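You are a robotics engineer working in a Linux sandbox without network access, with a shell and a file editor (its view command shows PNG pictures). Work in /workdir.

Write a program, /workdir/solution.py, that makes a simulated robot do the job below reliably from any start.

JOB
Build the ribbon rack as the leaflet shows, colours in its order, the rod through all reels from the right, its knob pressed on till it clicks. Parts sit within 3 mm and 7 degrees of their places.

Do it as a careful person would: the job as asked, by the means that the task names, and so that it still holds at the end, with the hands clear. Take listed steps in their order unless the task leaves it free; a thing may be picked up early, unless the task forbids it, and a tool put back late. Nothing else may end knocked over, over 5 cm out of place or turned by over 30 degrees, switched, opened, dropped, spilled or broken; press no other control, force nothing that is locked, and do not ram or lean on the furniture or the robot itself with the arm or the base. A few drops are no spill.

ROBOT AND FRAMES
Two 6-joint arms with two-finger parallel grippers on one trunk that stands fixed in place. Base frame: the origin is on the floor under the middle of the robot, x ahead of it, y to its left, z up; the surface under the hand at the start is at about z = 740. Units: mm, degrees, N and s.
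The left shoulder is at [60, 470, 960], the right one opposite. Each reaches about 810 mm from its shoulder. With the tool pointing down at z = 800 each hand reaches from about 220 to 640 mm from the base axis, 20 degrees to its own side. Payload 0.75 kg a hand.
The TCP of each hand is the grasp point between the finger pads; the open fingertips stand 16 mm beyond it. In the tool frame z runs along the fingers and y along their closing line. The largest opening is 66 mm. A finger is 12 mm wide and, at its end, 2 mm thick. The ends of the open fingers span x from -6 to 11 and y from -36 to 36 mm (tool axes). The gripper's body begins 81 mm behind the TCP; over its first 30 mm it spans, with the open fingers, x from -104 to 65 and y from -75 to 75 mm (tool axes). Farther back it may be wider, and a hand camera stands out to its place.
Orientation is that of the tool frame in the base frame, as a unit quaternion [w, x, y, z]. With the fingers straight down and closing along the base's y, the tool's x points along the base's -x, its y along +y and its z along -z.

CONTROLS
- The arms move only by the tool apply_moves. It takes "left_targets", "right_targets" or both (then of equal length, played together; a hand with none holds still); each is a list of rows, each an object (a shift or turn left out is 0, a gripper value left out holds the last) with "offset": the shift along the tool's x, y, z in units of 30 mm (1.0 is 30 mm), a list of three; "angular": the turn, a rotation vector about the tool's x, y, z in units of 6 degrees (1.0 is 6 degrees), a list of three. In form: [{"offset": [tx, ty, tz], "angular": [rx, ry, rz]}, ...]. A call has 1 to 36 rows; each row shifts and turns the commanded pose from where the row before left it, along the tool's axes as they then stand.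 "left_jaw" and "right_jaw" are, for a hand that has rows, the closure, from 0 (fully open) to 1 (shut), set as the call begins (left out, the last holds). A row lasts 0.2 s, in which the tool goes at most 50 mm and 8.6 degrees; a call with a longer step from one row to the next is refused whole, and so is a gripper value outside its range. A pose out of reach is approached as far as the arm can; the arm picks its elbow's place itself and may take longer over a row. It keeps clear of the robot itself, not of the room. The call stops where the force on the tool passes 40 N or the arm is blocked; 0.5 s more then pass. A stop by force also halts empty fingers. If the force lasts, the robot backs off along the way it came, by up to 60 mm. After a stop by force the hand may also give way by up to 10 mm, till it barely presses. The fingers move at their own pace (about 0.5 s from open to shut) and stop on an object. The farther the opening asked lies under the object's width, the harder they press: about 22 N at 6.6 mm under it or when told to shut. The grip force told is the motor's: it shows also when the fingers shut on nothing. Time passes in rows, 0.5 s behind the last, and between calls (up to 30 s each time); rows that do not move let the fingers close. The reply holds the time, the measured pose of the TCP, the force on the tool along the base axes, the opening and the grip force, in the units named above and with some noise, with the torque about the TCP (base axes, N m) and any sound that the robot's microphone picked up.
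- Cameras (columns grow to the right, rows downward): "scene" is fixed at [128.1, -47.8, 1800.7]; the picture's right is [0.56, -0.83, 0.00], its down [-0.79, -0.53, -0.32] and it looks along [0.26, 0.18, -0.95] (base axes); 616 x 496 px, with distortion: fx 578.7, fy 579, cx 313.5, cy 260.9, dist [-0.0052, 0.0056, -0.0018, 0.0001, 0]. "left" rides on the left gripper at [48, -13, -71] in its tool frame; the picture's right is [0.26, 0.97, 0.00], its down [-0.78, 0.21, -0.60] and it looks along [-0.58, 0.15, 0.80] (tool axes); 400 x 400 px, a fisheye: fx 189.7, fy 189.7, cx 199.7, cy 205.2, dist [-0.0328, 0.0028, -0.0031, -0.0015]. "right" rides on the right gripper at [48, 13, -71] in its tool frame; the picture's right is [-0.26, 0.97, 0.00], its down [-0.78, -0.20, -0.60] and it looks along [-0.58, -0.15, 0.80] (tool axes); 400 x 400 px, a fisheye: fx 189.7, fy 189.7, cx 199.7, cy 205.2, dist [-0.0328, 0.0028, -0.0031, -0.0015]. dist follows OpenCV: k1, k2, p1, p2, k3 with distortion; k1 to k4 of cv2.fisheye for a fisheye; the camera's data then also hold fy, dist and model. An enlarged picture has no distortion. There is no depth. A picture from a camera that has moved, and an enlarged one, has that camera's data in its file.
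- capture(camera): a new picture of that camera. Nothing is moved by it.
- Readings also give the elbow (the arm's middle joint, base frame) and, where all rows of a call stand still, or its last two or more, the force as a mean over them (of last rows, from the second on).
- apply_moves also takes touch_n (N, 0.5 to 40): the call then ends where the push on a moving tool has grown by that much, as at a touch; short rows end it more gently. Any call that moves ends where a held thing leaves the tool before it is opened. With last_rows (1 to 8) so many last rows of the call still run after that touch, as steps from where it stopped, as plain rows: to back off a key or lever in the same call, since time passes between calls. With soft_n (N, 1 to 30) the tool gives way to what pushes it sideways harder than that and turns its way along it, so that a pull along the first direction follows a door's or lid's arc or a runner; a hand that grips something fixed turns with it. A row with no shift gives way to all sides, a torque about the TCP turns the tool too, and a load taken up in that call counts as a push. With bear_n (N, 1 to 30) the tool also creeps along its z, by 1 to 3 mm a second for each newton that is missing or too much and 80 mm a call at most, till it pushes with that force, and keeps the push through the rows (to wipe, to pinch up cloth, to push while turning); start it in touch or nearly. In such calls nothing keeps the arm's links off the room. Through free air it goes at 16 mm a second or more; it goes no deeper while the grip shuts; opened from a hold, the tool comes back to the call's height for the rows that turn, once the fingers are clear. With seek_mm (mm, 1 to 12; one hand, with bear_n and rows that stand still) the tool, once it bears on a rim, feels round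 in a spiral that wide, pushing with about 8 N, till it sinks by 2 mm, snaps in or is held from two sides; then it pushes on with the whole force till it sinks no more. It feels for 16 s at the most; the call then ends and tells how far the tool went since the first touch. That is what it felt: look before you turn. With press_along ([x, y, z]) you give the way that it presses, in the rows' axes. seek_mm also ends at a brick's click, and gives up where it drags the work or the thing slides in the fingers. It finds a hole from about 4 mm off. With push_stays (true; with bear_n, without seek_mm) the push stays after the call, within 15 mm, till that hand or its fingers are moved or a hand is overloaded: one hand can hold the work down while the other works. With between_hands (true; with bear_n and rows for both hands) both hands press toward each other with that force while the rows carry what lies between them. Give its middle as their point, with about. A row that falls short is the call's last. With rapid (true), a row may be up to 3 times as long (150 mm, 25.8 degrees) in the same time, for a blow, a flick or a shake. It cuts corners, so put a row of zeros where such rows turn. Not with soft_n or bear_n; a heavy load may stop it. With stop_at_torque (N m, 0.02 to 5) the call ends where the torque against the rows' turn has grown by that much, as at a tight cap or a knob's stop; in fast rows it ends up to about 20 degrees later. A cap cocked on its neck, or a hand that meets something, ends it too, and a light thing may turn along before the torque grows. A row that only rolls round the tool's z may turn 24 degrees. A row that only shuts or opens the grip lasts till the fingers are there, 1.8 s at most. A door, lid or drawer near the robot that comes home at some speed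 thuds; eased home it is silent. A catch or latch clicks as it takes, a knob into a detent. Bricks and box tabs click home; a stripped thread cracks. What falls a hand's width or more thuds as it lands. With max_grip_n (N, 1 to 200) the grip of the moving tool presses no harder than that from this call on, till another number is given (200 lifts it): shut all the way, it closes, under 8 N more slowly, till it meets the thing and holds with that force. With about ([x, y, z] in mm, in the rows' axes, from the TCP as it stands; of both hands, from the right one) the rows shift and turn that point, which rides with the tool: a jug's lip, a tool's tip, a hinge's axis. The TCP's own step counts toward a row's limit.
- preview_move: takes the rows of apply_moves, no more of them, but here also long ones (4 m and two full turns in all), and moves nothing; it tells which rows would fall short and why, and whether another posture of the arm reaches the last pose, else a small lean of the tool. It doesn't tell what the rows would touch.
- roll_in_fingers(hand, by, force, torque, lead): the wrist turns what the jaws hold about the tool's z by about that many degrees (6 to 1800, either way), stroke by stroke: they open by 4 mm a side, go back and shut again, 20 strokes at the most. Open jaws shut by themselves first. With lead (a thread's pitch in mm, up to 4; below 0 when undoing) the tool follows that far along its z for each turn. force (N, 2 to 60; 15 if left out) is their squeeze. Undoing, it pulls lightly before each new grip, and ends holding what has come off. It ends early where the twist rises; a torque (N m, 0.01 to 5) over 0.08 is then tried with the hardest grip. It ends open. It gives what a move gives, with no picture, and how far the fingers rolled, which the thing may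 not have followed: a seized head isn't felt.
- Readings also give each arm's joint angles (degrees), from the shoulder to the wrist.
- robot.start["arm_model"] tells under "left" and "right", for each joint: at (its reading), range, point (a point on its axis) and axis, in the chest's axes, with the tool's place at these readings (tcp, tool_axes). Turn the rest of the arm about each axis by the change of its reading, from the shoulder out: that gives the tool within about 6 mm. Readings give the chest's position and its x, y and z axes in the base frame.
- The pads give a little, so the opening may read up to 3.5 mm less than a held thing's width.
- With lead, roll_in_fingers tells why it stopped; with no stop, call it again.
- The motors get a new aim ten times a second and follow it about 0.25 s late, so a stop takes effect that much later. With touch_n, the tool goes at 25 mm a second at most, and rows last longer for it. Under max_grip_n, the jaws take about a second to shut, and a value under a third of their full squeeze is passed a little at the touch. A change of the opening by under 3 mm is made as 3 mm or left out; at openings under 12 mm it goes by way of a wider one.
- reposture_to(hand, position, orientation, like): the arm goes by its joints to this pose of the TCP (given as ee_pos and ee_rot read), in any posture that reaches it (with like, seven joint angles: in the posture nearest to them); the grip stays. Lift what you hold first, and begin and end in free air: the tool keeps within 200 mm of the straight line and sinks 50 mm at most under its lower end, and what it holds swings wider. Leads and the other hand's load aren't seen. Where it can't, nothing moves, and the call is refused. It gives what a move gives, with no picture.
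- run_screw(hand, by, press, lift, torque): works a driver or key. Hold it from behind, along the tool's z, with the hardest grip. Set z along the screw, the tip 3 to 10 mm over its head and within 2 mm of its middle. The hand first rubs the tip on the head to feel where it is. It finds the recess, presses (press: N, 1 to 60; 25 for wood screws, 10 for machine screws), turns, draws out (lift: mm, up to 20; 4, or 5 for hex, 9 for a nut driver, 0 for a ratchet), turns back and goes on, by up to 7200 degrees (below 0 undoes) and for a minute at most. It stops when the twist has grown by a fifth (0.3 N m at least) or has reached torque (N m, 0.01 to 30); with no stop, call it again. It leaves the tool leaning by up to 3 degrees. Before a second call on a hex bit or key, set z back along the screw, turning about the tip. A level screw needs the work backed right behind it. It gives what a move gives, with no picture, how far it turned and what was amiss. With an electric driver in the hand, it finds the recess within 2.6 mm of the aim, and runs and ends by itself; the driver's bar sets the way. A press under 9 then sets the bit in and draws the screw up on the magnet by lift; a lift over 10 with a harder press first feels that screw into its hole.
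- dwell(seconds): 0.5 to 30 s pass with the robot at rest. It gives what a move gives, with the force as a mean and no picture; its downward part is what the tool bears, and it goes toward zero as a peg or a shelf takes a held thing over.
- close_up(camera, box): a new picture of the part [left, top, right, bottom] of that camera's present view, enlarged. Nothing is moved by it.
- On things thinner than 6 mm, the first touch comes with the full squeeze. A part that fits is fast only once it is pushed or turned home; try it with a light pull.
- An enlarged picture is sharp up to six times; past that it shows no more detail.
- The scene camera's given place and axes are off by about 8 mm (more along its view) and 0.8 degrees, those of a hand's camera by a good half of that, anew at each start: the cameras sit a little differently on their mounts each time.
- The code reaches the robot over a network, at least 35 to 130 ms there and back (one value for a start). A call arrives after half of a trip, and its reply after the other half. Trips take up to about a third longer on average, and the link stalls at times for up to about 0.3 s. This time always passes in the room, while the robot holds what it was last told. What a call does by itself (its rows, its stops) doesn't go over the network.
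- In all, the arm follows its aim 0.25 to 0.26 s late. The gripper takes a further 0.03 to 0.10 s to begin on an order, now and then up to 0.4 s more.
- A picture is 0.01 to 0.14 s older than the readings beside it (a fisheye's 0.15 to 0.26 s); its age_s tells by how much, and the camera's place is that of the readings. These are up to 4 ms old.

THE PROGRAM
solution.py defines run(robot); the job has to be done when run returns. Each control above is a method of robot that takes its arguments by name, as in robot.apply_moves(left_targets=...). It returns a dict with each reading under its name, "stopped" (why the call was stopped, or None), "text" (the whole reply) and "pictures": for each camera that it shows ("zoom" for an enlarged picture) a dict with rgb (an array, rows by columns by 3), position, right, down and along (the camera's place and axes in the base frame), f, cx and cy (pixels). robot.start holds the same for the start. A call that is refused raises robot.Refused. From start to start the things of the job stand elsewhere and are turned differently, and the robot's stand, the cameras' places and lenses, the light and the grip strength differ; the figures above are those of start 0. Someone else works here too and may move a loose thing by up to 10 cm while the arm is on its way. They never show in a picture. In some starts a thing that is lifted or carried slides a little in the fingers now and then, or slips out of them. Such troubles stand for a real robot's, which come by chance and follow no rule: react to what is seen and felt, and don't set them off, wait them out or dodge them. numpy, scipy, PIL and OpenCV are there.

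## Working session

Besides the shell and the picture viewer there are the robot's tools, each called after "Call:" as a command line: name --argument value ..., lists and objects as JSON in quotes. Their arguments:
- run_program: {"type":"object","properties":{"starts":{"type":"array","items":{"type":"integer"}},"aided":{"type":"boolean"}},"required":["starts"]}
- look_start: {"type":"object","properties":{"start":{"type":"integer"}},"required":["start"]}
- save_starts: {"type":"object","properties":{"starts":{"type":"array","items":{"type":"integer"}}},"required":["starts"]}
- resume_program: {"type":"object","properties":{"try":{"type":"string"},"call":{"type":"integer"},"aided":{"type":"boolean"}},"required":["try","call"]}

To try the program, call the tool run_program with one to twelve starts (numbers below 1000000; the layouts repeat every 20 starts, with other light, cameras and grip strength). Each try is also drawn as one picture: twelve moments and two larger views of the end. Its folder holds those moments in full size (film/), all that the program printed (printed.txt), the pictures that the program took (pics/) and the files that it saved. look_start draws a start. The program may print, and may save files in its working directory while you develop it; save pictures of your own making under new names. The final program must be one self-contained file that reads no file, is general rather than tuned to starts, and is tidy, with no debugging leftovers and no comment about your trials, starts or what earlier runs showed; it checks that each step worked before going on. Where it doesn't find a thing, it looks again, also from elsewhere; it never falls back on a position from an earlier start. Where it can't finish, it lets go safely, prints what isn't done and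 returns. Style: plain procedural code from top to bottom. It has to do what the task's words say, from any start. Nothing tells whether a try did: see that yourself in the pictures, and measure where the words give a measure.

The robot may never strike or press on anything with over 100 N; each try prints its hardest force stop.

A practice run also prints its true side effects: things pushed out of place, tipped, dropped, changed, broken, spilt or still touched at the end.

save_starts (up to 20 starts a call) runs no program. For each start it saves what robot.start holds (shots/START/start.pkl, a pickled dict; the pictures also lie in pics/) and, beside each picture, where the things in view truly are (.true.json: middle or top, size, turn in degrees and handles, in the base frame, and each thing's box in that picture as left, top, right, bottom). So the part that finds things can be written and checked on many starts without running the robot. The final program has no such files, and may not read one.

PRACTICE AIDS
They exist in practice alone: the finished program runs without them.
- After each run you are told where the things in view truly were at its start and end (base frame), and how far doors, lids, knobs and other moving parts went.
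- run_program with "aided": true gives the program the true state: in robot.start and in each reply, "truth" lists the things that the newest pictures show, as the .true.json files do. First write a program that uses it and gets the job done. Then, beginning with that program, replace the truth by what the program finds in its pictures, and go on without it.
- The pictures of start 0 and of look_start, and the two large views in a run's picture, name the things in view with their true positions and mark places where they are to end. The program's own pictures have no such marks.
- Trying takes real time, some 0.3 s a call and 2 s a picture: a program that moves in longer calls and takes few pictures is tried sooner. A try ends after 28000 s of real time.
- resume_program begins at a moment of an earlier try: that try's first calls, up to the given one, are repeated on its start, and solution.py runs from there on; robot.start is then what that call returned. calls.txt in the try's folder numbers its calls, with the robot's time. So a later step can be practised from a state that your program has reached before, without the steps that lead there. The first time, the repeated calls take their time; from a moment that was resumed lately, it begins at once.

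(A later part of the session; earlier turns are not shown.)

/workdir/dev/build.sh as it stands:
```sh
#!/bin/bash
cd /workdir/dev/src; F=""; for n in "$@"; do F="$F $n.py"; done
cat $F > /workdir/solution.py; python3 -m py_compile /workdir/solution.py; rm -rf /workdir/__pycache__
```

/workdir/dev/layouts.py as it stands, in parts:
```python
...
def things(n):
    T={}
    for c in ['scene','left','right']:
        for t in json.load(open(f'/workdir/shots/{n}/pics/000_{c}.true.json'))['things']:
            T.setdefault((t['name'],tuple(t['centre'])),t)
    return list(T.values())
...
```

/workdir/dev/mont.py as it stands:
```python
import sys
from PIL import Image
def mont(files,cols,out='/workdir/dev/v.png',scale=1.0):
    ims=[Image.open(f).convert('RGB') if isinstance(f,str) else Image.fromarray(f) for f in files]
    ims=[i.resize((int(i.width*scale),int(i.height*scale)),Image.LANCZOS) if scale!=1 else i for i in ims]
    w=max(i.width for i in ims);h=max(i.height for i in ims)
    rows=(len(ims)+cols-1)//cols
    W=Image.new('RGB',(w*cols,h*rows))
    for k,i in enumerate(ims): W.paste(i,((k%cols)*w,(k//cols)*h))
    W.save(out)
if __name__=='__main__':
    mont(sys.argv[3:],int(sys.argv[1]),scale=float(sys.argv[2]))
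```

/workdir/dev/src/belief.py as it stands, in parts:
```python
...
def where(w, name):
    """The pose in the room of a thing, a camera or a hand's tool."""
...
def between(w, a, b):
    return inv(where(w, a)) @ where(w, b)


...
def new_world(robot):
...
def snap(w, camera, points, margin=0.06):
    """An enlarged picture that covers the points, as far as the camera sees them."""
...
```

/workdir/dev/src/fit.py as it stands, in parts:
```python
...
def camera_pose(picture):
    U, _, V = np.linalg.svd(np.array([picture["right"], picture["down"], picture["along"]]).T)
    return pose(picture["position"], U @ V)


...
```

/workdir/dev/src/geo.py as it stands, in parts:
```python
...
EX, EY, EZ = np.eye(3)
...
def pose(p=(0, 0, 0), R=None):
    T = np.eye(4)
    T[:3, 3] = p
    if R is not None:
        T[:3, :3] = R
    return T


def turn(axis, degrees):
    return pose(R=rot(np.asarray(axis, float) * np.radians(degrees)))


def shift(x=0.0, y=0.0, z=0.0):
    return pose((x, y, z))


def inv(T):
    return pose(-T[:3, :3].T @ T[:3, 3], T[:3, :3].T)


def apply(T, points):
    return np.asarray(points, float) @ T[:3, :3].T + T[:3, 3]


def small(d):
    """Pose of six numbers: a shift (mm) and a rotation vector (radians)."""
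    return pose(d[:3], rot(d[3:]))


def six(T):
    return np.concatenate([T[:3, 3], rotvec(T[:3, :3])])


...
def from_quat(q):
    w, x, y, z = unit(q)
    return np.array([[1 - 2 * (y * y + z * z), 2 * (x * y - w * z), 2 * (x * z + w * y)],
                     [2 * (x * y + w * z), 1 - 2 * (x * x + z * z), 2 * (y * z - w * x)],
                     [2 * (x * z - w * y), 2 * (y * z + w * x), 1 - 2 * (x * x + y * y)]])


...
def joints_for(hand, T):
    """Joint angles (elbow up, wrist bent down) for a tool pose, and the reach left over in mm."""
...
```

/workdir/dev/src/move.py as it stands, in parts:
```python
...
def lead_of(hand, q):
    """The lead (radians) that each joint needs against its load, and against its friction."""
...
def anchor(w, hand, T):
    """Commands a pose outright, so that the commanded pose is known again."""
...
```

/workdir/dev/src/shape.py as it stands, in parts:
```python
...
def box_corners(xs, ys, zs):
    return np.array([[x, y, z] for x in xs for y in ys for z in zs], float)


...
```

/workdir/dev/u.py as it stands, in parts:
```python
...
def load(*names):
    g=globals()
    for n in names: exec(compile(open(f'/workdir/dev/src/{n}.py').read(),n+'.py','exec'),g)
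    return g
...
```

View /workdir/dev/v.png

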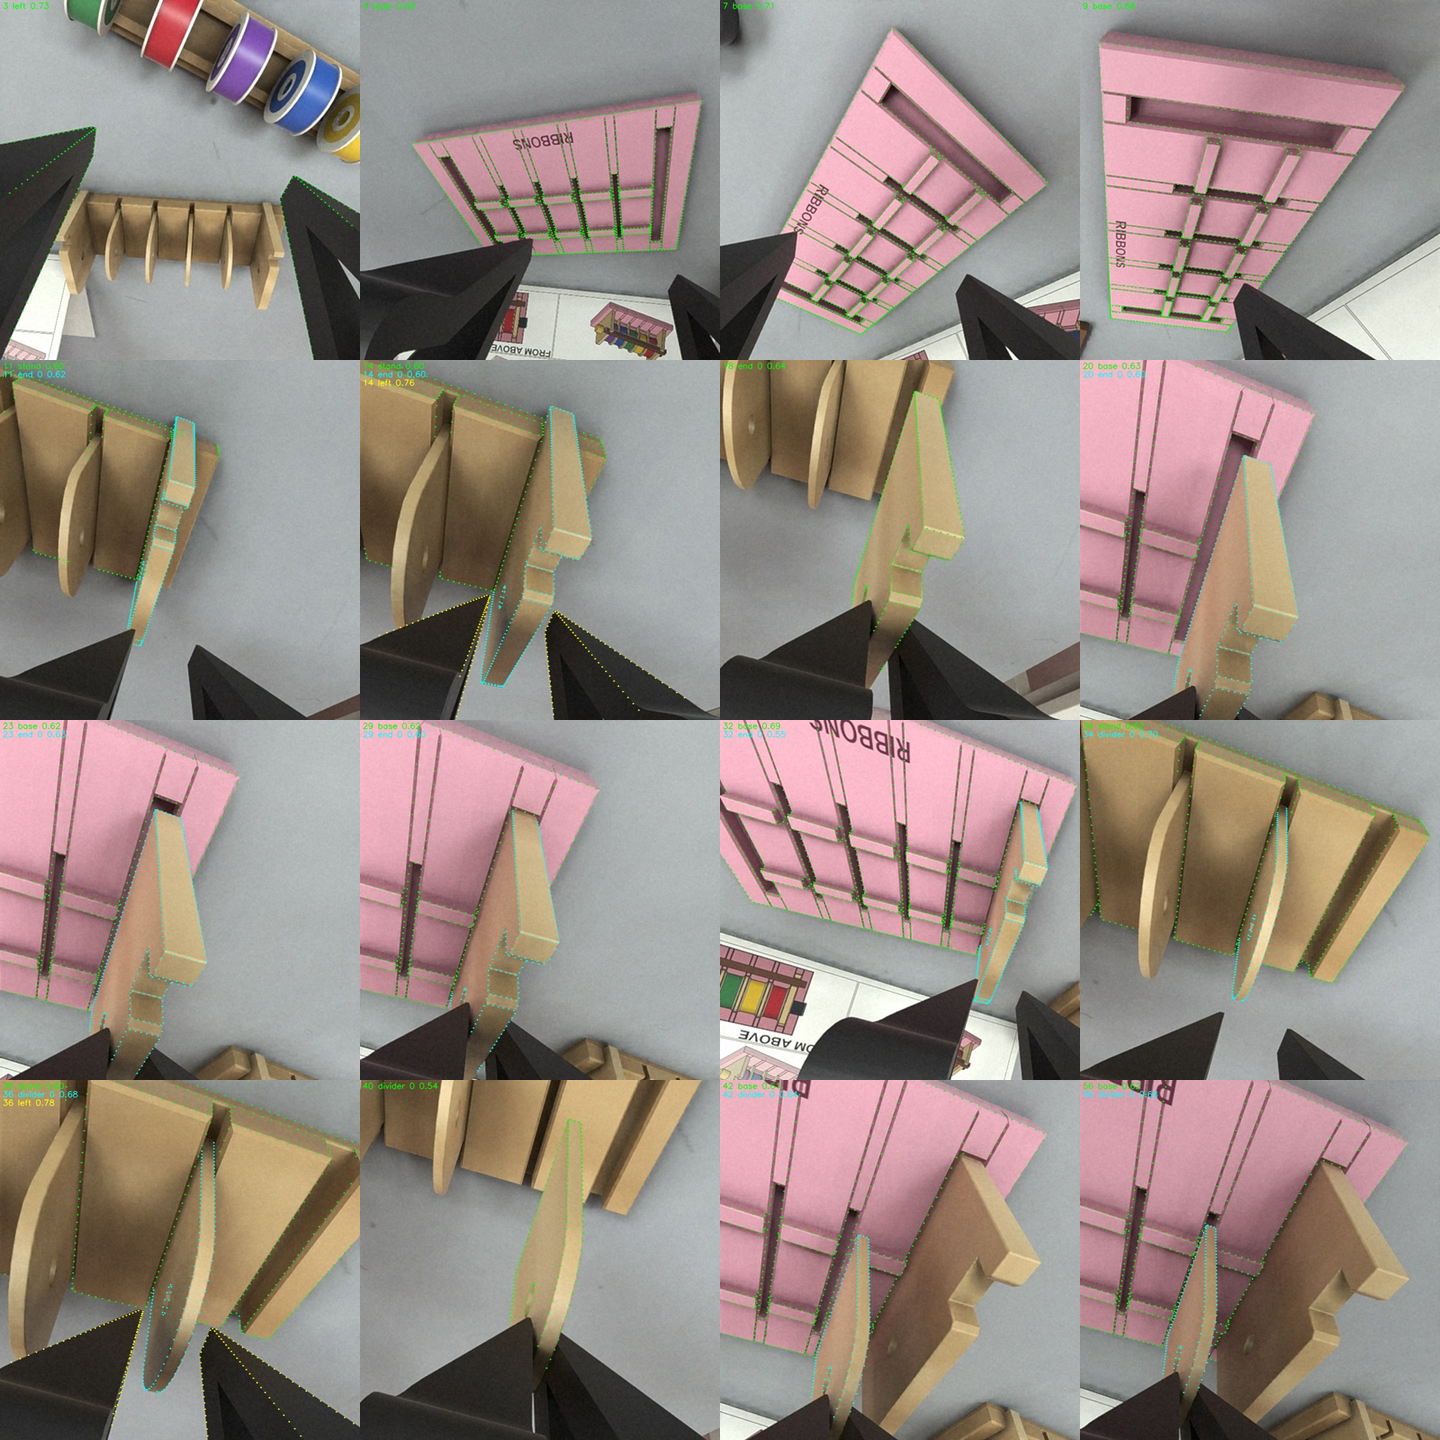

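```bash
cd /workdir; ls runs/009_start15/pics | grep png | tr '\n' ' '; ls runs/009_start17/pics | grep png | tr '\n' ' '; A=($(ls runs/009_start15/pics/*zoom.png)); B=($(ls runs/009_start17/pics/*zoom.png)); python3 dev/mont.py 3 1.2 ${A[16]} ${A[17]} ${A[24]} ${B[22]} ${B[23]} ${B[24]}
```

```text
000_left.png 000_right.png 000_scene.png 003_zoom.png 006_zoom.png 008_zoom.png 011_zoom.png 014_zoom.png 017_zoom.png 022_zoom.png 025_zoom.png 028_zoom.png 035_zoom.png 039_zoom.png 042_zoom.png 044_zoom.png 049_zoom.png 052_zoom.png 068_zoom.png 075_zoom.png 079_zoom.png 081_zoom.png 087_zoom.png 092_zoom.png 095_zoom.png 106_zoom.png 124_zoom.png 128_zoom.png 000_left.png 000_right.png 000_scene.png 003_zoom.png 006_zoom.png 008_zoom.png 011_zoom.png 013_zoom.png 018_zoom.png 023_zoom.png 025_zoom.png 034_zoom.png 041_zoom.png 045_zoom.png 048_zoom.png 052_zoom.png 057_zoom.png 060_zoom.png 067_zoom.png 078_zoom.png 082_zoom.png 085_zoom.png 087_zoom.png 092_zoom.png 095_zoom.png 111_zoom.png 128_zoom.png 131_zoom.png 
```

View /workdir/dev/v.png

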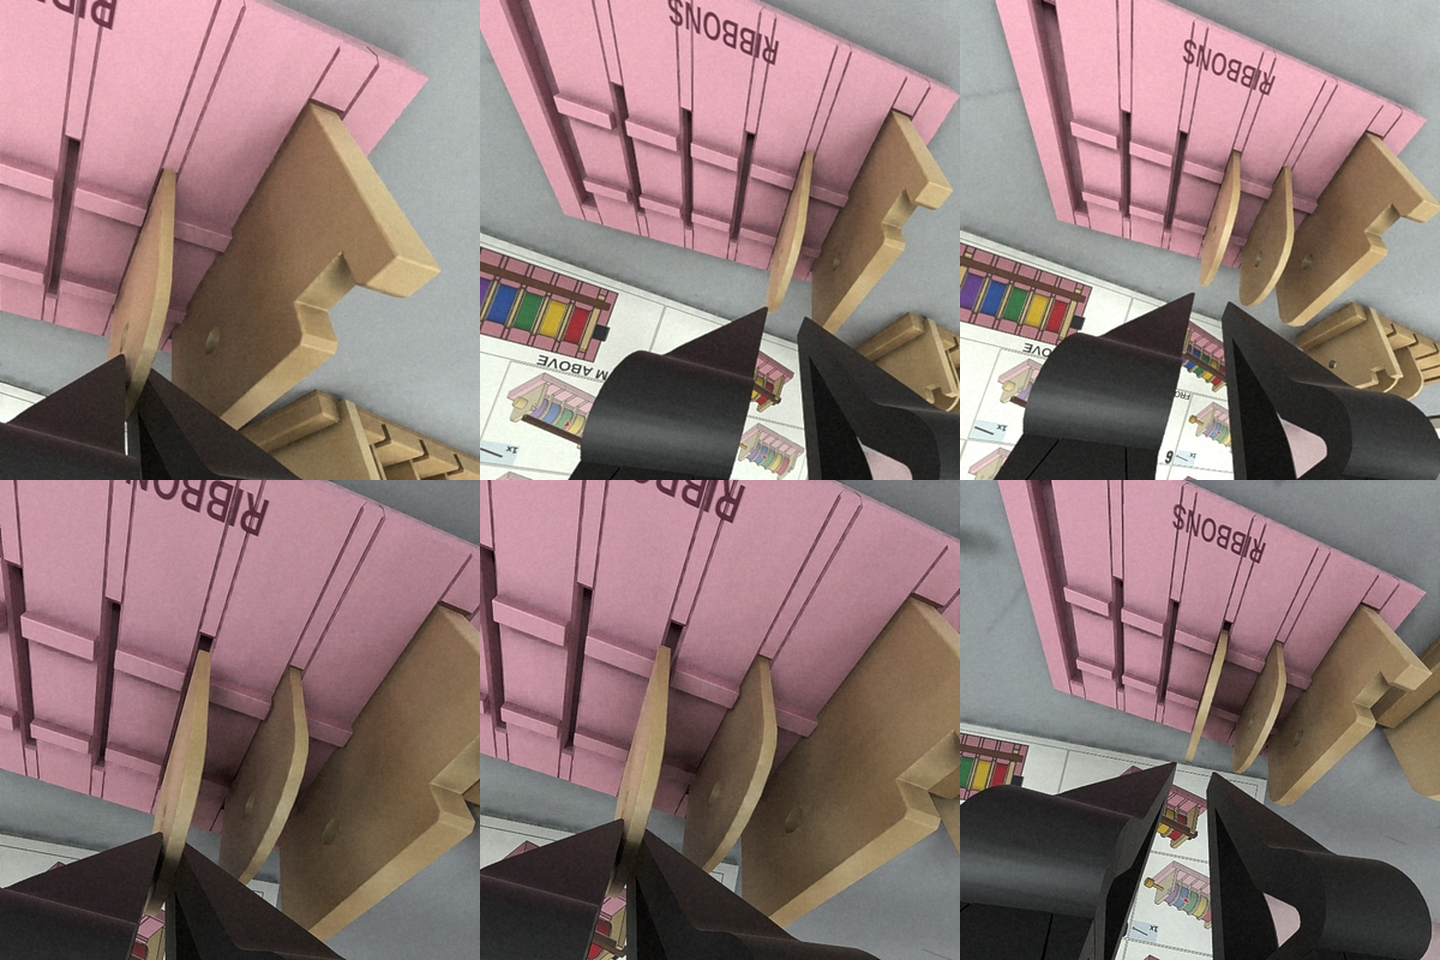

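```bash
cd /workdir; cat > dev/lib.py <<'E'
import pickle,sys,numpy as np
np.set_printoptions(precision=2,suppress=True,linewidth=200)
def lib(*mods):
    g={}
    for m in mods: exec(compile(open('/workdir/dev/src/%s.py'%m).read(),m+'.py','exec'),g)
    return g
E
cat > dev/t_j.py <<'E'
from lib import *
globals().update(lib('geo','shape','parts','fit','belief','move'))
def joints(run,h):
    d=pickle.load(open('/workdir/runs/%s/calls.pkl'%run,'rb')); aim=None; out=[]
    for i,(n,k,r) in enumerate(d['calls'],1):
        if isinstance(r,str): continue
        if n=='reposture_to' and k['hand']==h: aim=pose(k['position'],from_quat(k['orientation']))
        elif n=='apply_moves' and h+'_targets' in k:
            for row in k[h+'_targets']: aim=aim@small(np.r_[np.array(row['offset'])*30,np.radians(np.array(row.get('angular',[0,0,0]))*6)])
        else: continue
        q=joints_for(h,pose(r[h+'_ee_pos'],from_quat(r[h+'_ee_rot'])))[0]
        out.append((i,len(k.get(h+'_targets',[])),joints_for(h,aim)[0],q,r))
    return out
if __name__=='__main__':
    run,h,a,b=sys.argv[1],sys.argv[2],int(sys.argv[3]),int(sys.argv[4]); last=None
    for i,n,c,q,r in joints(run,h):
        if a<=i<=b and last is not None:
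            sag,fr=lead_of(h,q); D=np.degrees
            print(i,n,'dc',D(c-last[0]),'dq',D(q-last[1]),'strain',D(c-q-sag))
        last=(c,q)
    print(D(fr),D(q))
E
cd dev; python3 t_j.py 009_start15 left 41 61; python3 t_j.py 009_start17 left 78 106
```

```text
41 16 dc [-39.43  35.29 -45.28  12.13  24.03 -50.64] dq [-39.48  33.92 -45.98  11.67  24.74 -50.34] strain [ 0.03  0.95  0.25  0.15 -0.42 -0.13]
43 4 dc [ 0.08  0.97  0.58  0.31 -1.62 -0.9 ] dq [-0.01  1.12  0.51  0.43 -1.71 -1.01] strain [ 0.12  0.81  0.32  0.03 -0.33 -0.02]
44 1 dc [-0.   -0.   -0.85  0.    0.    0.  ] dq [ 0.02  0.22 -0.39 -0.03 -0.21  0.02] strain [ 0.1   0.59 -0.14  0.06 -0.12 -0.04]
45 1 dc [ 0.   -1.48  0.75  0.    0.    0.  ] dq [-0.01 -0.11  0.63  0.13 -0.39 -0.14] strain [ 0.11 -0.78 -0.02 -0.07  0.27  0.09]
46 1 dc [ 0.   -0.32  0.47  0.    0.    0.  ] dq [ 0.01 -0.47  0.69 -0.07 -0.07 -0.  ] strain [ 0.09 -0.64 -0.24 -0.01  0.33  0.09]
47 1 dc [ 0.    0.   -0.46  0.    0.   -0.  ] dq [ 0.02 -0.02 -0.29  0.02  0.11  0.22] strain [ 0.07 -0.62 -0.41 -0.03  0.23 -0.12]
48 1 dc [-0.15  0.   -0.18  0.    0.   -0.  ] dq [-0.    0.05 -0.38 -0.03  0.33  0.01] strain [-0.08 -0.66 -0.21  0.   -0.1  -0.14]
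49 1 dc [-0.04  1.49 -0.33  0.    0.    0.  ] dq [-0.04  0.14 -0.52  0.01 -0.12 -0.1 ] strain [-0.07  0.68 -0.02 -0.01  0.02 -0.03]
50 1 dc [0.   0.   0.68 0.   0.   0.  ] dq [ 0.05  0.03  0.01 -0.11  0.   -0.03] strain [-0.13  0.66  0.66  0.1   0.01  0.  ]
51 1 dc [0.   0.   0.29 0.   0.   0.  ] dq [-0.03 -0.    0.92  0.15 -0.11 -0.3 ] strain [-0.1   0.65  0.03 -0.05  0.12  0.3 ]
52 1 dc [-0.03  0.   -0.71  0.    0.    0.  ] dq [-0.09  0.13 -0.61  0.04  0.41  0.2 ] strain [-0.04  0.53 -0.08 -0.09 -0.29  0.09]
53 1 dc [-0.    0.   -0.41  0.    0.    0.  ] dq [-0.02  0.16 -0.99 -0.22  0.24  0.05] strain [-0.02  0.38  0.5   0.12 -0.53  0.04]
54 1 dc [0.14 0.   0.4  0.   0.   0.  ] dq [ 0.06 -0.15  0.63  0.   -0.34  0.  ] strain [ 0.05  0.53  0.27  0.12 -0.19  0.04]
55 1 dc [ 0.04  0.    0.23 -0.    0.    0.  ] dq [-0.01 -0.11  0.3   0.11 -0.31 -0.15] strain [0.1  0.64 0.19 0.01 0.12 0.19]
57 1 dc [0.   0.   0.27 0.   0.   0.  ] dq [-0.05  0.19 -0.14  0.09  0.19 -0.05] strain [ 0.16  0.45  0.6  -0.07 -0.07  0.24]
58 2 dc [ 0.04  0.56  0.48 -0.19 -1.    0.06] dq [ 0.16  0.17  0.8  -0.24 -1.04  0.3 ] strain [ 0.04  0.84  0.29 -0.02 -0.03  0.  ]
59 2 dc [-0.06  0.47  0.3   0.46 -0.7  -0.64] dq [-0.01  0.39  0.17  0.3  -0.7  -0.28] strain [-0.01  0.93  0.42  0.13 -0.04 -0.36]
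60 3 dc [-0.03  0.41  0.23  0.12 -0.58 -0.26] dq [ 0.07  0.04  0.08  0.27 -0.14 -0.45] strain [-0.12  1.29  0.56 -0.02 -0.48 -0.17]
61 3 dc [-0.04  0.25  0.12 -0.25 -0.34 -0.16] dq [ 0.1   0.17 -0.04  0.22 -0.34 -0.08] strain [-0.25  1.36  0.72 -0.49 -0.48 -0.24]
[0.06 0.87 0.44 0.16 0.16 0.16] [-52.31  57.05  37.52  23.97  80.61 -79.84]
78 13 dc [-22.53  37.58 -50.88   3.77  16.44 -22.2 ] dq [-22.75  36.72 -52.47   3.88  17.51 -22.25] strain [ 0.26  0.78  0.53 -0.08 -0.2   0.14]
80 4 dc [ 0.26  0.44  1.84 -0.42 -2.4  -1.  ] dq [ 0.05  0.17  2.46  0.08 -2.81 -1.26] strain [ 0.48  1.05 -0.1  -0.58  0.21  0.4 ]
81 1 dc [ 0.23  0.   -0.37  0.   -0.    0.  ] dq [ 0.45  0.01  0.08 -0.55 -0.04  0.19] strain [ 0.26  1.04 -0.55 -0.03  0.25  0.21]
82 1 dc [ 0.03  0.   -0.21 -0.    0.    0.  ] dq [ 0.03  0.16 -0.19 -0.01  0.02  0.04] strain [ 0.26  0.88 -0.57 -0.02  0.23  0.17]
83 1 dc [-0.   -1.76  0.    0.   -0.   -0.  ] dq [ 0.25 -0.25  0.14 -0.2  -0.36  0.32] strain [ 0.01 -0.63 -0.7   0.18  0.59 -0.15]
84 1 dc [-0.18 -0.15  1.19  0.    0.    0.  ] dq [ 0.01 -0.32  0.84  0.09 -0.16 -0.22] strain [-0.19 -0.48 -0.35  0.1   0.75  0.06]
85 1 dc [-0.15 -0.   -0.33  0.    0.    0.  ] dq [-0.16 -0.15  0.26  0.15  0.16 -0.1 ] strain [-0.18 -0.32 -0.94 -0.06  0.59  0.17]
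86 1 dc [-0.07  1.22 -0.68  0.    0.   -0.  ] dq [-0.11  0.07 -0.71 -0.07  0.15  0.12] strain [-0.13  0.83 -0.9   0.01  0.44  0.05]
87 1 dc [ 0.21  0.24 -0.26  0.   -0.   -0.  ] dq [-0.05  0.06 -0.31  0.06  0.16  0.08] strain [ 0.13  1.01 -0.86 -0.04  0.28 -0.03]
88 1 dc [ 0.05  0.26 -0.16 -0.    0.    0.  ] dq [ 0.02  0.37 -0.32  0.   -0.05  0.01] strain [ 0.16  0.91 -0.7  -0.04  0.33 -0.04]
89 1 dc [ 0.04 -0.    1.14  0.   -0.   -0.  ] dq [ 0.02  0.04  0.63 -0.11 -0.16 -0.02] strain [ 0.18  0.87 -0.19  0.07  0.49 -0.01]
90 1 dc [ 0.06 -1.68 -0.4  -0.    0.    0.  ] dq [-0.03 -0.04  0.11 -0.02  0.21 -0.24] strain [ 0.27 -0.76 -0.7   0.09  0.28  0.23]
91 1 dc [ 0.09  0.   -0.51  0.    0.    0.  ] dq [ 0.08 -0.05 -0.25 -0.    0.03  0.23] strain [ 0.28 -0.71 -0.95  0.09  0.25 -0.  ]
92 1 dc [ 0.   0.  -0.3  0.  -0.   0. ] dq [ 0.22  0.05 -0.51 -0.13  0.09  0.21] strain [ 0.06 -0.76 -0.74  0.22  0.16 -0.21]
94 1 dc [-0.46 -0.17  1.63  0.99 -0.73 -1.29] dq [-0.2  -0.23  1.17  1.19 -1.24 -1.48] strain [-0.2  -0.7  -0.27  0.01  0.68 -0.01]
95 1 dc [-0.16 -0.24  0.79  0.   -0.   -0.  ] dq [-0.17 -0.42  0.76  0.31  0.03 -0.34] strain [-0.18 -0.51 -0.24 -0.3   0.64  0.32]
96 1 dc [-0.1   0.   -0.45  0.   -0.    0.  ] dq [-0.07 -0.09  0.03 -0.31  0.48  0.22] strain [-0.21 -0.43 -0.72  0.01  0.16  0.1 ]
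97 1 dc [ 0.28  1.43 -0.85  0.   -0.   -0.  ] dq [ 0.03 -0.04 -0.31 -0.05 -0.32  0.06] strain [ 0.04  1.05 -1.25  0.07  0.48  0.04]
98 1 dc [ 0.    0.26 -0.35  0.   -0.    0.  ] dq [-0.06  0.24 -0.7   0.17  0.16 -0.18] strain [ 0.1   1.07 -0.9  -0.1   0.32  0.22]
99 1 dc [ 0.02  0.22 -0.    0.    0.    0.  ] dq [ 0.    0.02  0.2   0.02 -0.25  0.07] strain [ 0.11  1.27 -1.1  -0.12  0.57  0.14]
100 1 dc [-0.  -0.   1.6  0.  -0.   0. ] dq [ 0.05  0.09  0.41 -0.15  0.    0.05] strain [0.06 1.18 0.09 0.02 0.56 0.1 ]
101 1 dc [-0.    0.   -0.68  0.    0.   -0.  ] dq [-0.07  0.13 -0.28  0.22  0.33 -0.23] strain [ 0.13  1.05 -0.31 -0.2   0.23  0.32]
102 1 dc [-0.    0.   -0.29  0.   -0.    0.  ] dq [-0.04  0.22 -0.07 -0.19  0.03  0.13] strain [ 0.18  0.84 -0.54 -0.01  0.2   0.19]
103 1 dc [ 0.09 -1.67 -0.25  0.    0.    0.  ] dq [ 0.05  0.03 -0.44 -0.2   0.29  0.32] strain [ 0.22 -0.87 -0.35  0.19 -0.09 -0.13]
104 1 dc [ 0.09 -0.   -0.22  0.   -0.    0.  ] dq [-0.01  0.09 -0.28  0.27 -0.22 -0.12] strain [ 0.32 -0.95 -0.29 -0.08  0.14 -0.  ]
105 1 dc [ 0.03 -0.21  0.89  0.   -0.    0.  ] dq [ 0.1  -0.28  0.73 -0.11 -0.27 -0.16] strain [ 0.26 -0.89 -0.13  0.03  0.41  0.16]
106 2 dc [-0.25  2.16 -0.5   0.24 -0.88 -0.27] dq [-0.03  0.    0.14  0.36 -1.02 -0.42] strain [ 0.03  1.27 -0.78 -0.1   0.56  0.32]
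[0.06 0.89 0.46 0.16 0.16 0.16] [-45.96  49.46  51.78  12.31  59.64 -37.42]
```

```bash
cd /workdir/dev; cat > t.py <<'E'
from t_j import *
for run,a,b in (('009_start15',43,57),('009_start17',80,93)):
  for i,n,c,q,r in joints(run,'left'):
    if a<=i<=b: print(i,np.degrees(c),np.degrees(q),r['left_joint angles'],r['left_ee_pos'],r['left_ee_rot'],r['time'])
d=pickle.load(open('/workdir/runs/009_start15/calls.pkl','rb'))
np.set_printoptions(precision=4)
for i,(n,k,r) in enumerate(d['calls'],1):
    if n=='close_up':
        p=r['pictures']['zoom']; T=pose(last['left_ee_pos'],from_quat(last['left_ee_rot'])); M=inv(T)@camera_pose(p)
        if i==3: M0=M
        print(i,six(inv(M0)@M)*[1,1,1,57.3,57.3,57.3],p.get('age_s'))
    else: last=r
print(p)
E
python3 t.py
```

```text
43 [-51.26  48.15  58.34  25.97  68.41 -83.64] [-51.38  48.65  58.46  25.77  68.75 -83.62] [51.4, 48.7, 0.0, 58.4, -25.6, 68.8, 83.4] [479.7, 74.2, 843.7] [0.208, -0.2, 0.956, 0.048] 60.2
44 [-51.26  48.15  57.49  25.97  68.41 -83.64] [-51.36  48.87  58.07  25.74  68.54 -83.59] [51.4, 48.8, 0.0, 58.1, -25.7, 68.5, 83.6] [481.0, 72.6, 843.6] [0.209, -0.2, 0.956, 0.045] 61.0
45 [-51.26  46.67  58.24  25.97  68.41 -83.64] [-51.37  48.76  58.7   25.87  68.15 -83.73] [51.3, 48.8, 0.0, 58.5, -25.8, 68.3, 83.6] [480.2, 73.7, 841.5] [0.209, -0.199, 0.956, 0.046] 61.9
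46 [-51.26  46.35  58.71  25.97  68.41 -83.64] [-51.36  48.3   59.39  25.8   68.08 -83.73] [51.3, 48.3, 0.0, 59.3, -25.8, 68.1, 83.6] [478.8, 75.3, 842.4] [0.208, -0.199, 0.957, 0.047] 62.7
47 [-51.26  46.35  58.25  25.97  68.41 -83.64] [-51.34  48.27  59.1   25.83  68.19 -83.52] [51.3, 48.3, 0.0, 59.0, -25.7, 68.4, 83.4] [479.7, 74.7, 844.2] [0.209, -0.198, 0.957, 0.046] 63.5
48 [-51.42  46.35  58.07  25.97  68.41 -83.64] [-51.34  48.32  58.72  25.79  68.52 -83.5 ] [51.3, 48.3, 0.0, 58.7, -25.7, 68.5, 83.4] [480.1, 74.3, 845.7] [0.209, -0.199, 0.956, 0.046] 64.4
49 [-51.46  47.84  57.74  25.97  68.41 -83.64] [-51.38  48.46  58.2   25.81  68.41 -83.61] [51.3, 48.5, 0.0, 58.1, -25.7, 68.5, 83.5] [481.4, 72.0, 847.1] [0.211, -0.2, 0.956, 0.042] 65.2
50 [-51.46  47.84  58.42  25.97  68.41 -83.64] [-51.33  48.49  58.21  25.69  68.41 -83.64] [51.3, 48.5, 0.0, 58.2, -25.7, 68.4, 83.6] [481.4, 72.3, 846.6] [0.21, -0.201, 0.956, 0.042] 66.0
51 [-51.46  47.84  58.71  25.97  68.41 -83.64] [-51.35  48.49  59.13  25.85  68.3  -83.94] [51.3, 48.5, 0.0, 59.1, -25.7, 68.3, 83.8] [479.1, 75.4, 841.9] [0.208, -0.201, 0.956, 0.048] 66.9
52 [-51.48  47.84  58.    25.97  68.41 -83.64] [-51.45  48.62  58.52  25.89  68.71 -83.73] [51.4, 48.6, 0.0, 58.6, -25.8, 68.6, 83.7] [479.5, 74.0, 843.9] [0.209, -0.2, 0.956, 0.048] 67.9
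53 [-51.48  47.84  57.58  25.97  68.41 -83.64] [-51.46  48.77  57.53  25.67  68.95 -83.68] [51.4, 48.7, 0.0, 57.7, -25.6, 68.8, 83.6] [481.1, 70.9, 847.3] [0.21, -0.202, 0.956, 0.043] 68.8
54 [-51.34  47.84  57.98  25.97  68.41 -83.64] [-51.4   48.62  58.16  25.67  68.61 -83.67] [51.4, 48.7, 0.0, 58.1, -25.7, 68.6, 83.7] [480.5, 72.4, 845.5] [0.209, -0.201, 0.956, 0.044] 69.6
55 [-51.3   47.84  58.21  25.97  68.41 -83.64] [-51.41  48.51  58.46  25.78  68.3  -83.83] [51.4, 48.7, 0.0, 58.2, -25.8, 68.6, 83.8] [480.5, 72.5, 845.2] [0.21, -0.201, 0.956, 0.043] 70.4
57 [-51.3   47.84  58.49  25.97  68.41 -83.64] [-51.46  48.7   58.32  25.87  68.49 -83.88] [51.4, 48.7, 0.0, 58.3, -25.8, 68.5, 83.7] [480.2, 72.6, 844.1] [0.21, -0.201, 0.956, 0.045] 71.6
80 [-45.75  51.18  52.62  12.29  57.12 -37.17] [-46.23  51.48  53.18  12.79  56.98 -37.57] [46.2, 51.5, 0.0, 53.0, -12.8, 57.1, 37.5] [519.8, 43.6, 838.7] [0.186, 0.119, 0.975, -0.03] 93.4
81 [-45.52  51.18  52.25  12.29  57.12 -37.17] [-45.78  51.5   53.26  12.24  56.94 -37.38] [45.8, 51.5, 0.0, 53.1, -12.3, 57.1, 37.4] [521.8, 46.4, 837.8] [0.183, 0.115, 0.976, -0.032] 94.2
82 [-45.49  51.18  52.05  12.29  57.12 -37.17] [-45.75  51.65  53.08  12.23  56.97 -37.34] [45.8, 51.7, 0.0, 53.0, -12.3, 57.1, 37.4] [522.3, 46.3, 837.2] [0.183, 0.115, 0.976, -0.032] 95.0
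83 [-45.49  49.42  52.05  12.29  57.12 -37.17] [-45.49  51.41  53.21  12.03  56.6  -37.02] [45.5, 51.4, 0.0, 53.2, -12.0, 56.6, 37.0] [524.4, 47.1, 839.3] [0.185, 0.115, 0.975, -0.035] 95.8
84 [-45.67  49.26  53.23  12.29  57.12 -37.17] [-45.48  51.09  54.05  12.11  56.44 -37.23] [45.5, 51.1, 0.0, 54.0, -12.2, 56.5, 37.3] [522.8, 49.2, 837.8] [0.183, 0.114, 0.976, -0.033] 96.6
85 [-45.82  49.26  52.91  12.29  57.12 -37.17] [-45.64  50.94  54.31  12.27  56.6  -37.34] [45.7, 51.1, 0.0, 54.0, -12.2, 56.9, 37.3] [521.0, 49.2, 837.8] [0.182, 0.115, 0.976, -0.031] 97.4
86 [-45.89  50.48  52.23  12.29  57.12 -37.17] [-45.76  51.    53.59  12.2   56.75 -37.22] [45.8, 51.1, 0.0, 53.5, -12.2, 56.9, 37.2] [521.9, 46.3, 841.3] [0.185, 0.116, 0.975, -0.034] 98.1
87 [-45.68  50.72  51.96  12.29  57.12 -37.17] [-45.81  51.06  53.29  12.25  56.91 -37.13] [45.8, 51.1, 0.0, 53.3, -12.2, 56.9, 37.1] [522.2, 45.5, 842.4] [0.186, 0.117, 0.975, -0.034] 98.9
88 [-45.63  50.99  51.81  12.29  57.12 -37.17] [-45.79  51.43  52.97  12.25  56.86 -37.13] [45.8, 51.5, 0.0, 52.9, -12.2, 56.9, 37.1] [522.9, 45.0, 840.4] [0.186, 0.117, 0.975, -0.034] 99.7
89 [-45.59  50.99  52.95  12.29  57.12 -37.17] [-45.77  51.47  53.6   12.14  56.7  -37.15] [45.8, 51.5, 0.0, 53.6, -12.2, 56.7, 37.1] [521.1, 46.7, 836.2] [0.182, 0.117, 0.976, -0.032] 100.5
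90 [-45.53  49.31  52.54  12.29  57.12 -37.17] [-45.8   51.43  53.7   12.12  56.91 -37.39] [45.8, 51.5, 0.0, 53.6, -12.0, 57.1, 37.3] [520.1, 47.2, 835.8] [0.18, 0.115, 0.976, -0.031] 101.2
91 [-45.44  49.31  52.04  12.29  57.12 -37.17] [-45.72  51.37  53.45  12.12  56.94 -37.16] [45.7, 51.4, 0.0, 53.3, -12.1, 57.1, 37.1] [521.5, 47.0, 837.9] [0.182, 0.116, 0.976, -0.032] 102.0
92 [-45.44  49.31  51.74  12.29  57.12 -37.17] [-45.51  51.42  52.94  11.99  57.03 -36.96] [45.5, 51.4, 0.0, 52.9, -11.9, 57.1, 36.7] [524.2, 47.2, 840.3] [0.184, 0.115, 0.976, -0.034] 102.8
3 [0. 0. 0. 0. 0. 0.] 0.168
5 [-0.5282  0.4497 -0.1773 -0.0106 -0.0328 -0.029 ] 0.185
7 [-0.4875  1.0159  0.373   0.1527  0.1213  0.0226] 0.161
9 [-0.1712  1.168   0.7691  0.1296  0.1233  0.0152] 0.185
11 [-0.4158  0.3735 -0.5     0.1315 -0.009   0.0127] 0.176
14 [-0.2887  0.2491 -0.255   0.1308  0.0431  0.0206] 0.173
18 [-0.1309  0.4647 -0.7604  0.0416 -0.0516 -0.0753] 0.184
20 [-0.1322  0.1782 -0.7079  0.0322  0.0285  0.0083] 0.162
23 [-0.6262  0.6077 -0.7787  0.0494  0.0485 -0.0877] 0.189
29 [-0.0104  0.2953 -0.7102  0.1397 -0.0641 -0.0585] 0.189
32 [ 0.0463  0.1406 -0.4143  0.0468 -0.0063 -0.0844] 0.175
34 [-0.2369 -0.1229 -0.5727  0.0934 -0.0377  0.0361] 0.166
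36 [-0.0168  0.6187 -0.4624  0.1948 -0.0195  0.0072] 0.177
40 [-0.4158  0.4148 -0.4261  0.0735  0.0364 -0.0092] 0.182
42 [ 0.0136  0.3179 -0.5033  0.1048 -0.0477 -0.1119] 0.177
56 [-0.548   0.1103 -0.6624  0.0366  0.1202 -0.0178] 0.187
62 [-0.1015  0.2704 -0.433   0.0737  0.0345 -0.1408] 0.19
65 [-0.2851  0.1045 -0.3202  0.0301  0.0584 -0.0441] 0.173
67 [-0.1921  0.3519 -0.3767  0.2715 -0.0983  0.0898] 0.182
72 [-0.4607  0.3878 -0.2005  0.056   0.1039  0.0156] 0.176
76 [-0.3508  0.4883 -0.4891  0.1481 -0.035   0.007 ] 0.171
78 [-0.0955  0.6189 -0.633   0.2156  0.0108 -0.0394] 0.193
88 [-0.0077  0.0669 -0.4096  0.0798 -0.0359 -0.0027] 0.167
104 [-0.0681  0.6019 -0.6424  0.116  -0.0199 -0.0327] 0.171
107 [-0.2751  0.7917 -0.6109  0.0738 -0.0224 -0.0832] 0.187
{'position': array([429.9,  -0. , 912.7]), 'right': array([-0.6134,  0.7828, -0.1039]), 'down': array([0.3345, 0.3768, 0.8637]), 'along': array([ 0.7154,  0.4951, -0.493 ]), 'f': 189.2, 'cx': 196.3, 'cy': 276.1, 'age_s': 0.187}
```

```bash
cd /workdir/dev; cat layouts.py
python3 - <<'E'
from layouts import *
for n in range(20):
    t=things(n)
    print(n,{k:v for k,v in t.items()} if n==0 else '')
    break
E
```

```text
import json,numpy as np,cv2
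def things(n):
    T={}
    for c in ['scene','left','right']:
        for t in json.load(open(f'/workdir/shots/{n}/pics/000_{c}.true.json'))['things']:
            T.setdefault((t['name'],tuple(t['centre'])),t)
    return list(T.values())
if __name__=='__main__':
    S=0.33
    W=np.full((4*250,5*400,3),255,np.uint8)
    names=set()
    for n in range(20):
        im=np.full((250,400,3),255,np.uint8)
        P=lambda x,y:(int(200-y*S),int(250-x*S))
        for s in (470,-470): cv2.circle(im,P(60,s),int(595*S),(200,200,200),1)
        for t in things(n):
            names.add((t['name'],tuple(t['size'])))
            a=np.radians(t['yaw']);sx,sy,sz=t['size']
            if 'reel' in t['name'] and 'satin' in t['name']: sx,sy=24,58
            if t['name']=='reel rod': sx,sy=10,202
            u=np.array([np.cos(a),np.sin(a)]);v=np.array([-u[1],u[0]])
            c=np.array(t['centre'][:2])
            pts=np.array([P(*(c+i*u*sx/2+j*v*sy/2)) for i,j in[(-1,-1),(1,-1),(1,1),(-1,1)]])
            col={'ribbon rack base':(180,100,255),'reel rod':(0,160,220),'guide bar':(0,0,120),'rod knob':(0,0,0)}.get(t['name'],(50,120,50))
            cv2.polylines(im,[pts],True,col,1,cv2.LINE_AA)
            if t['name']=='ribbon rack base': cv2.circle(im,P(*(c-v*45)),3,col,-1)
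        cv2.putText(im,str(n),(5,20),0,0.6,(0,0,0));cv2.rectangle(im,(0,0),(399,249),(0,0,0))
        W[n//5*250:n//5*250+250,n%5*400:n%5*400+400]=im
    cv2.imwrite('/workdir/dev/v.png',W);print(names)Traceback (most recent call last):
  File "<stdin>", line 4, in <module>
AttributeError: 'list' object has no attribute 'items'
```

```bash
cd /workdir/dev; python3 layouts.py | tr -d '\n' | cut -c1-900
```

```text
{('red satin reel', (58.0, 58.0, 24.0)), ('blue satin reel', (58.0, 58.0, 24.0)), ('slotted stand', (240.0, 80.0, 20.0)), ('ribbon rack base', (200.0, 116.0, 24.0)), ('reel cradle', (270.0, 60.0, 14.0)), ('green satin reel', (58.0, 58.0, 24.0)), ('reel rod', (24.0, 24.0, 202.0)), ('rack end', (9.0, 92.0, 76.0)), ('rack divider', (4.0, 60.0, 73.0)), ('purple satin reel', (58.0, 58.0, 24.0)), ('guide bar', (190.0, 12.0, 12.0)), ('rod knob', (24.0, 24.0, 20.0)), ('rod rest', (120.0, 110.0, 22.0)), ('yellow satin reel', (58.0, 58.0, 24.0))}
```

View /workdir/dev/v.png

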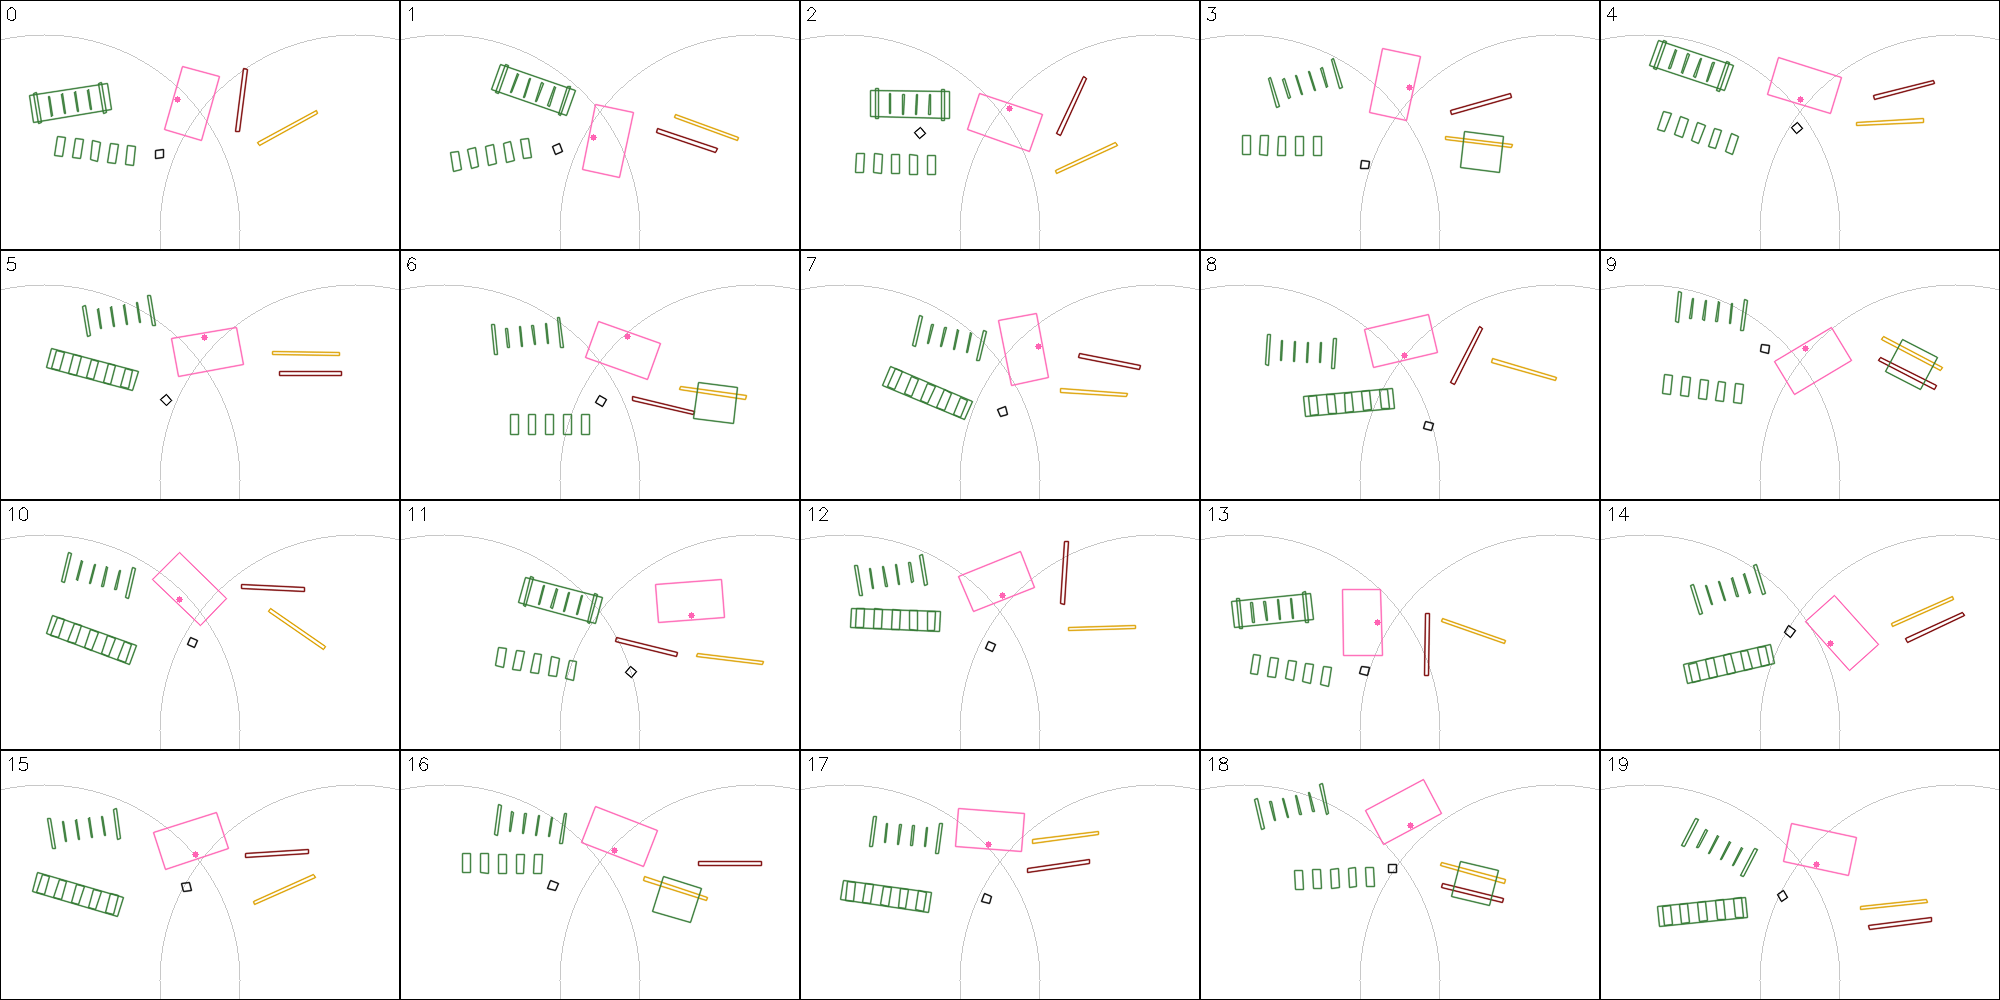

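```bash
cd /workdir/dev; cat > src/x5.py <<'E'


def tool_turn(yaw, tilt):
    return turn(EZ, yaw) @ turn(EY, 180 - tilt)


def run(robot):
    w=new_world(robot)
    anchor(w,'right',shift(330,-300,1000)@tool_turn(0,0))
    anchor(w,'left',shift(380,170,1100)@tool_turn(-90,60))
    for k,yaw in enumerate((0,90,180)):
        anchor(w,'right',shift(380,-130,950)@tool_turn(yaw-10,0))
        B=box_corners((-120,110),(-90,90),(-200,25))
        v=snap(w,'left',apply(where(w,'right'),B),.05)
        pickle.dump((v['rgb'],v['f'],v['cx'],v['cy'],between(w,'left camera','right')),open('g%d.pkl'%k,'wb'))
        v=snap(w,'scene',apply(where(w,'right'),B),.01)
E
./build.sh geo shape parts fit belief move x5 debug; python3 - <<'E'
import pickle,numpy as np
for n in range(20):
    p=pickle.load(open(f'/workdir/shots/{n}/start.pkl','rb'))['pictures']['scene']; print(n,p['position'],np.round(p['along'],2),p['f'],end=' | ')
E
```

```text
0 [ 128.1  -47.8 1800.7] [ 0.26  0.18 -0.95] 578.7 | 1 [ 226.8  792.8 1385.8] [ 0.19 -0.7  -0.69] 663.1 | 2 [  18.2  185.4 1719.4] [ 0.33 -0.14 -0.94] 514.2 | 3 [ 129.3 -272.7 2091.5] [ 0.19  0.23 -0.95] 682.5 | 4 [  64.    49.2 1770.2] [ 0.34  0.01 -0.94] 570.5 | 5 [ 134.7  724.9 1408.4] [ 0.32 -0.67 -0.67] 634.1 | 6 [ -57.7  284.3 2055.2] [ 0.34 -0.22 -0.91] 682.5 | 7 [ 174.3 -310.9 1724.6] [ 0.23  0.29 -0.93] 568.0 | 8 [-110.5 -178.5 2096.6] [ 0.38  0.13 -0.91] 682.5 | 9 [-236.2 -453.1 1465.5] [ 0.61  0.51 -0.6 ] 635.2 | 10 [ 102.1  -94.3 1764.4] [ 0.33  0.21 -0.92] 559.2 | 11 [ 221.7  104.1 1769.2] [ 0.16 -0.12 -0.98] 427.2 | 12 [  93.6  -50.1 1751.2] [ 0.37  0.08 -0.92] 585.7 | 13 [  76.7  -74.9 1778.7] [ 0.3   0.18 -0.94] 644.8 | 14 [   6.8  -32.8 2129. ] [ 0.25 -0.02 -0.97] 682.5 | 15 [  92.6 -282.4 2086.5] [ 0.21  0.29 -0.93] 682.5 | 16 [ 288.4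 -700.  1551.2] [ 0.14  0.62 -0.77] 466.4 | 17 [  86.9 -301.6 2081.3] [ 0.25  0.3  -0.92] 682.5 | 18 [ 290.9 -141.9 1746.1] [ 0.21  0.21 -0.96] 509.0 | 19 [  20.6 -391.  2051.9] [ 0.2   0.33 -0.92] 682.5 | 
```

Call:
run_program --starts '[17]' --aided true

```text
start 17: the program ran to its end; ended at 10 s after 11 calls; force stops 0; side effects: none; picture: runs/010_start17/film.png
truly, at the start (base frame, mm): ribbon rack base middle [515.0, 30.0, 752.0], turned -95.0 degrees; rack end middle [510.0, 385.0, 784.0], turned -96.0 degrees; rack divider middle [506.0, 345.0, 783.0], turned -96.0 degrees; rack divider middle [502.0, 305.0, 783.0], turned -96.0 degrees; rack divider middle [498.0, 265.0, 783.0], turned -96.0 degrees; rack divider middle [494.0, 225.0, 783.0], turned -96.0 degrees; rack end middle [490.0, 185.0, 784.0], turned -96.0 degrees; red satin reel middle [307.0, 293.0, 778.0], turned 82.0 degrees; yellow satin reel middle [330.0, 453.0, 778.0], turned 82.0 degrees; green satin reel middle [300.0, 240.0, 778.0], turned 82.0 degrees; blue satin reel middle [322.0, 400.0, 778.0], turned 82.0 degrees; purple satin reel middle [315.0, 346.0, 778.0], turned 82.0 degrees; reel rod middle [493.0, -198.0, 760.0], turned 7.0 degrees; guide bar middle [406.0, -177.0, 762.0], turned 98.0 degrees; rod knob middle [307.0, 40.0, 750.0], turned -19.0 degrees; reel cradle middle [315.0, 346.0, 747.0], turned -98.0 degrees
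truly, at the end (base frame, mm): ribbon rack base middle [515.0, 30.0, 752.0], turned -95.0 degrees; rack end middle [510.0, 385.0, 784.0], turned -96.0 degrees; rack divider middle [506.0, 345.0, 783.0], turned -96.0 degrees; rack divider middle [502.0, 305.0, 783.0], turned -96.0 degrees; rack divider middle [498.0, 265.0, 783.0], turned -96.0 degrees; rack divider middle [494.0, 225.0, 783.0], turned -96.0 degrees; rack end middle [490.0, 185.0, 784.0], turned -96.0 degrees; red satin reel middle [307.0, 293.0, 778.0], turned 82.0 degrees; yellow satin reel middle [330.0, 453.0, 778.0], turned 82.0 degrees; green satin reel middle [300.0, 240.0, 778.0], turned 82.0 degrees; blue satin reel middle [322.0, 400.0, 778.0], turned 82.0 degrees; purple satin reel middle [315.0, 346.0, 778.0], turned 82.0 degrees; reel rod middle [493.0, -198.0, 760.0], turned 7.0 degrees; guide bar middle [406.0, -177.0, 762.0], turned 98.0 degrees; rod knob middle [307.0, 40.0, 750.0], turned -19.0 degrees; rod rest middle [465.0, -214.0, 751.0], turned -82.0 degrees
```

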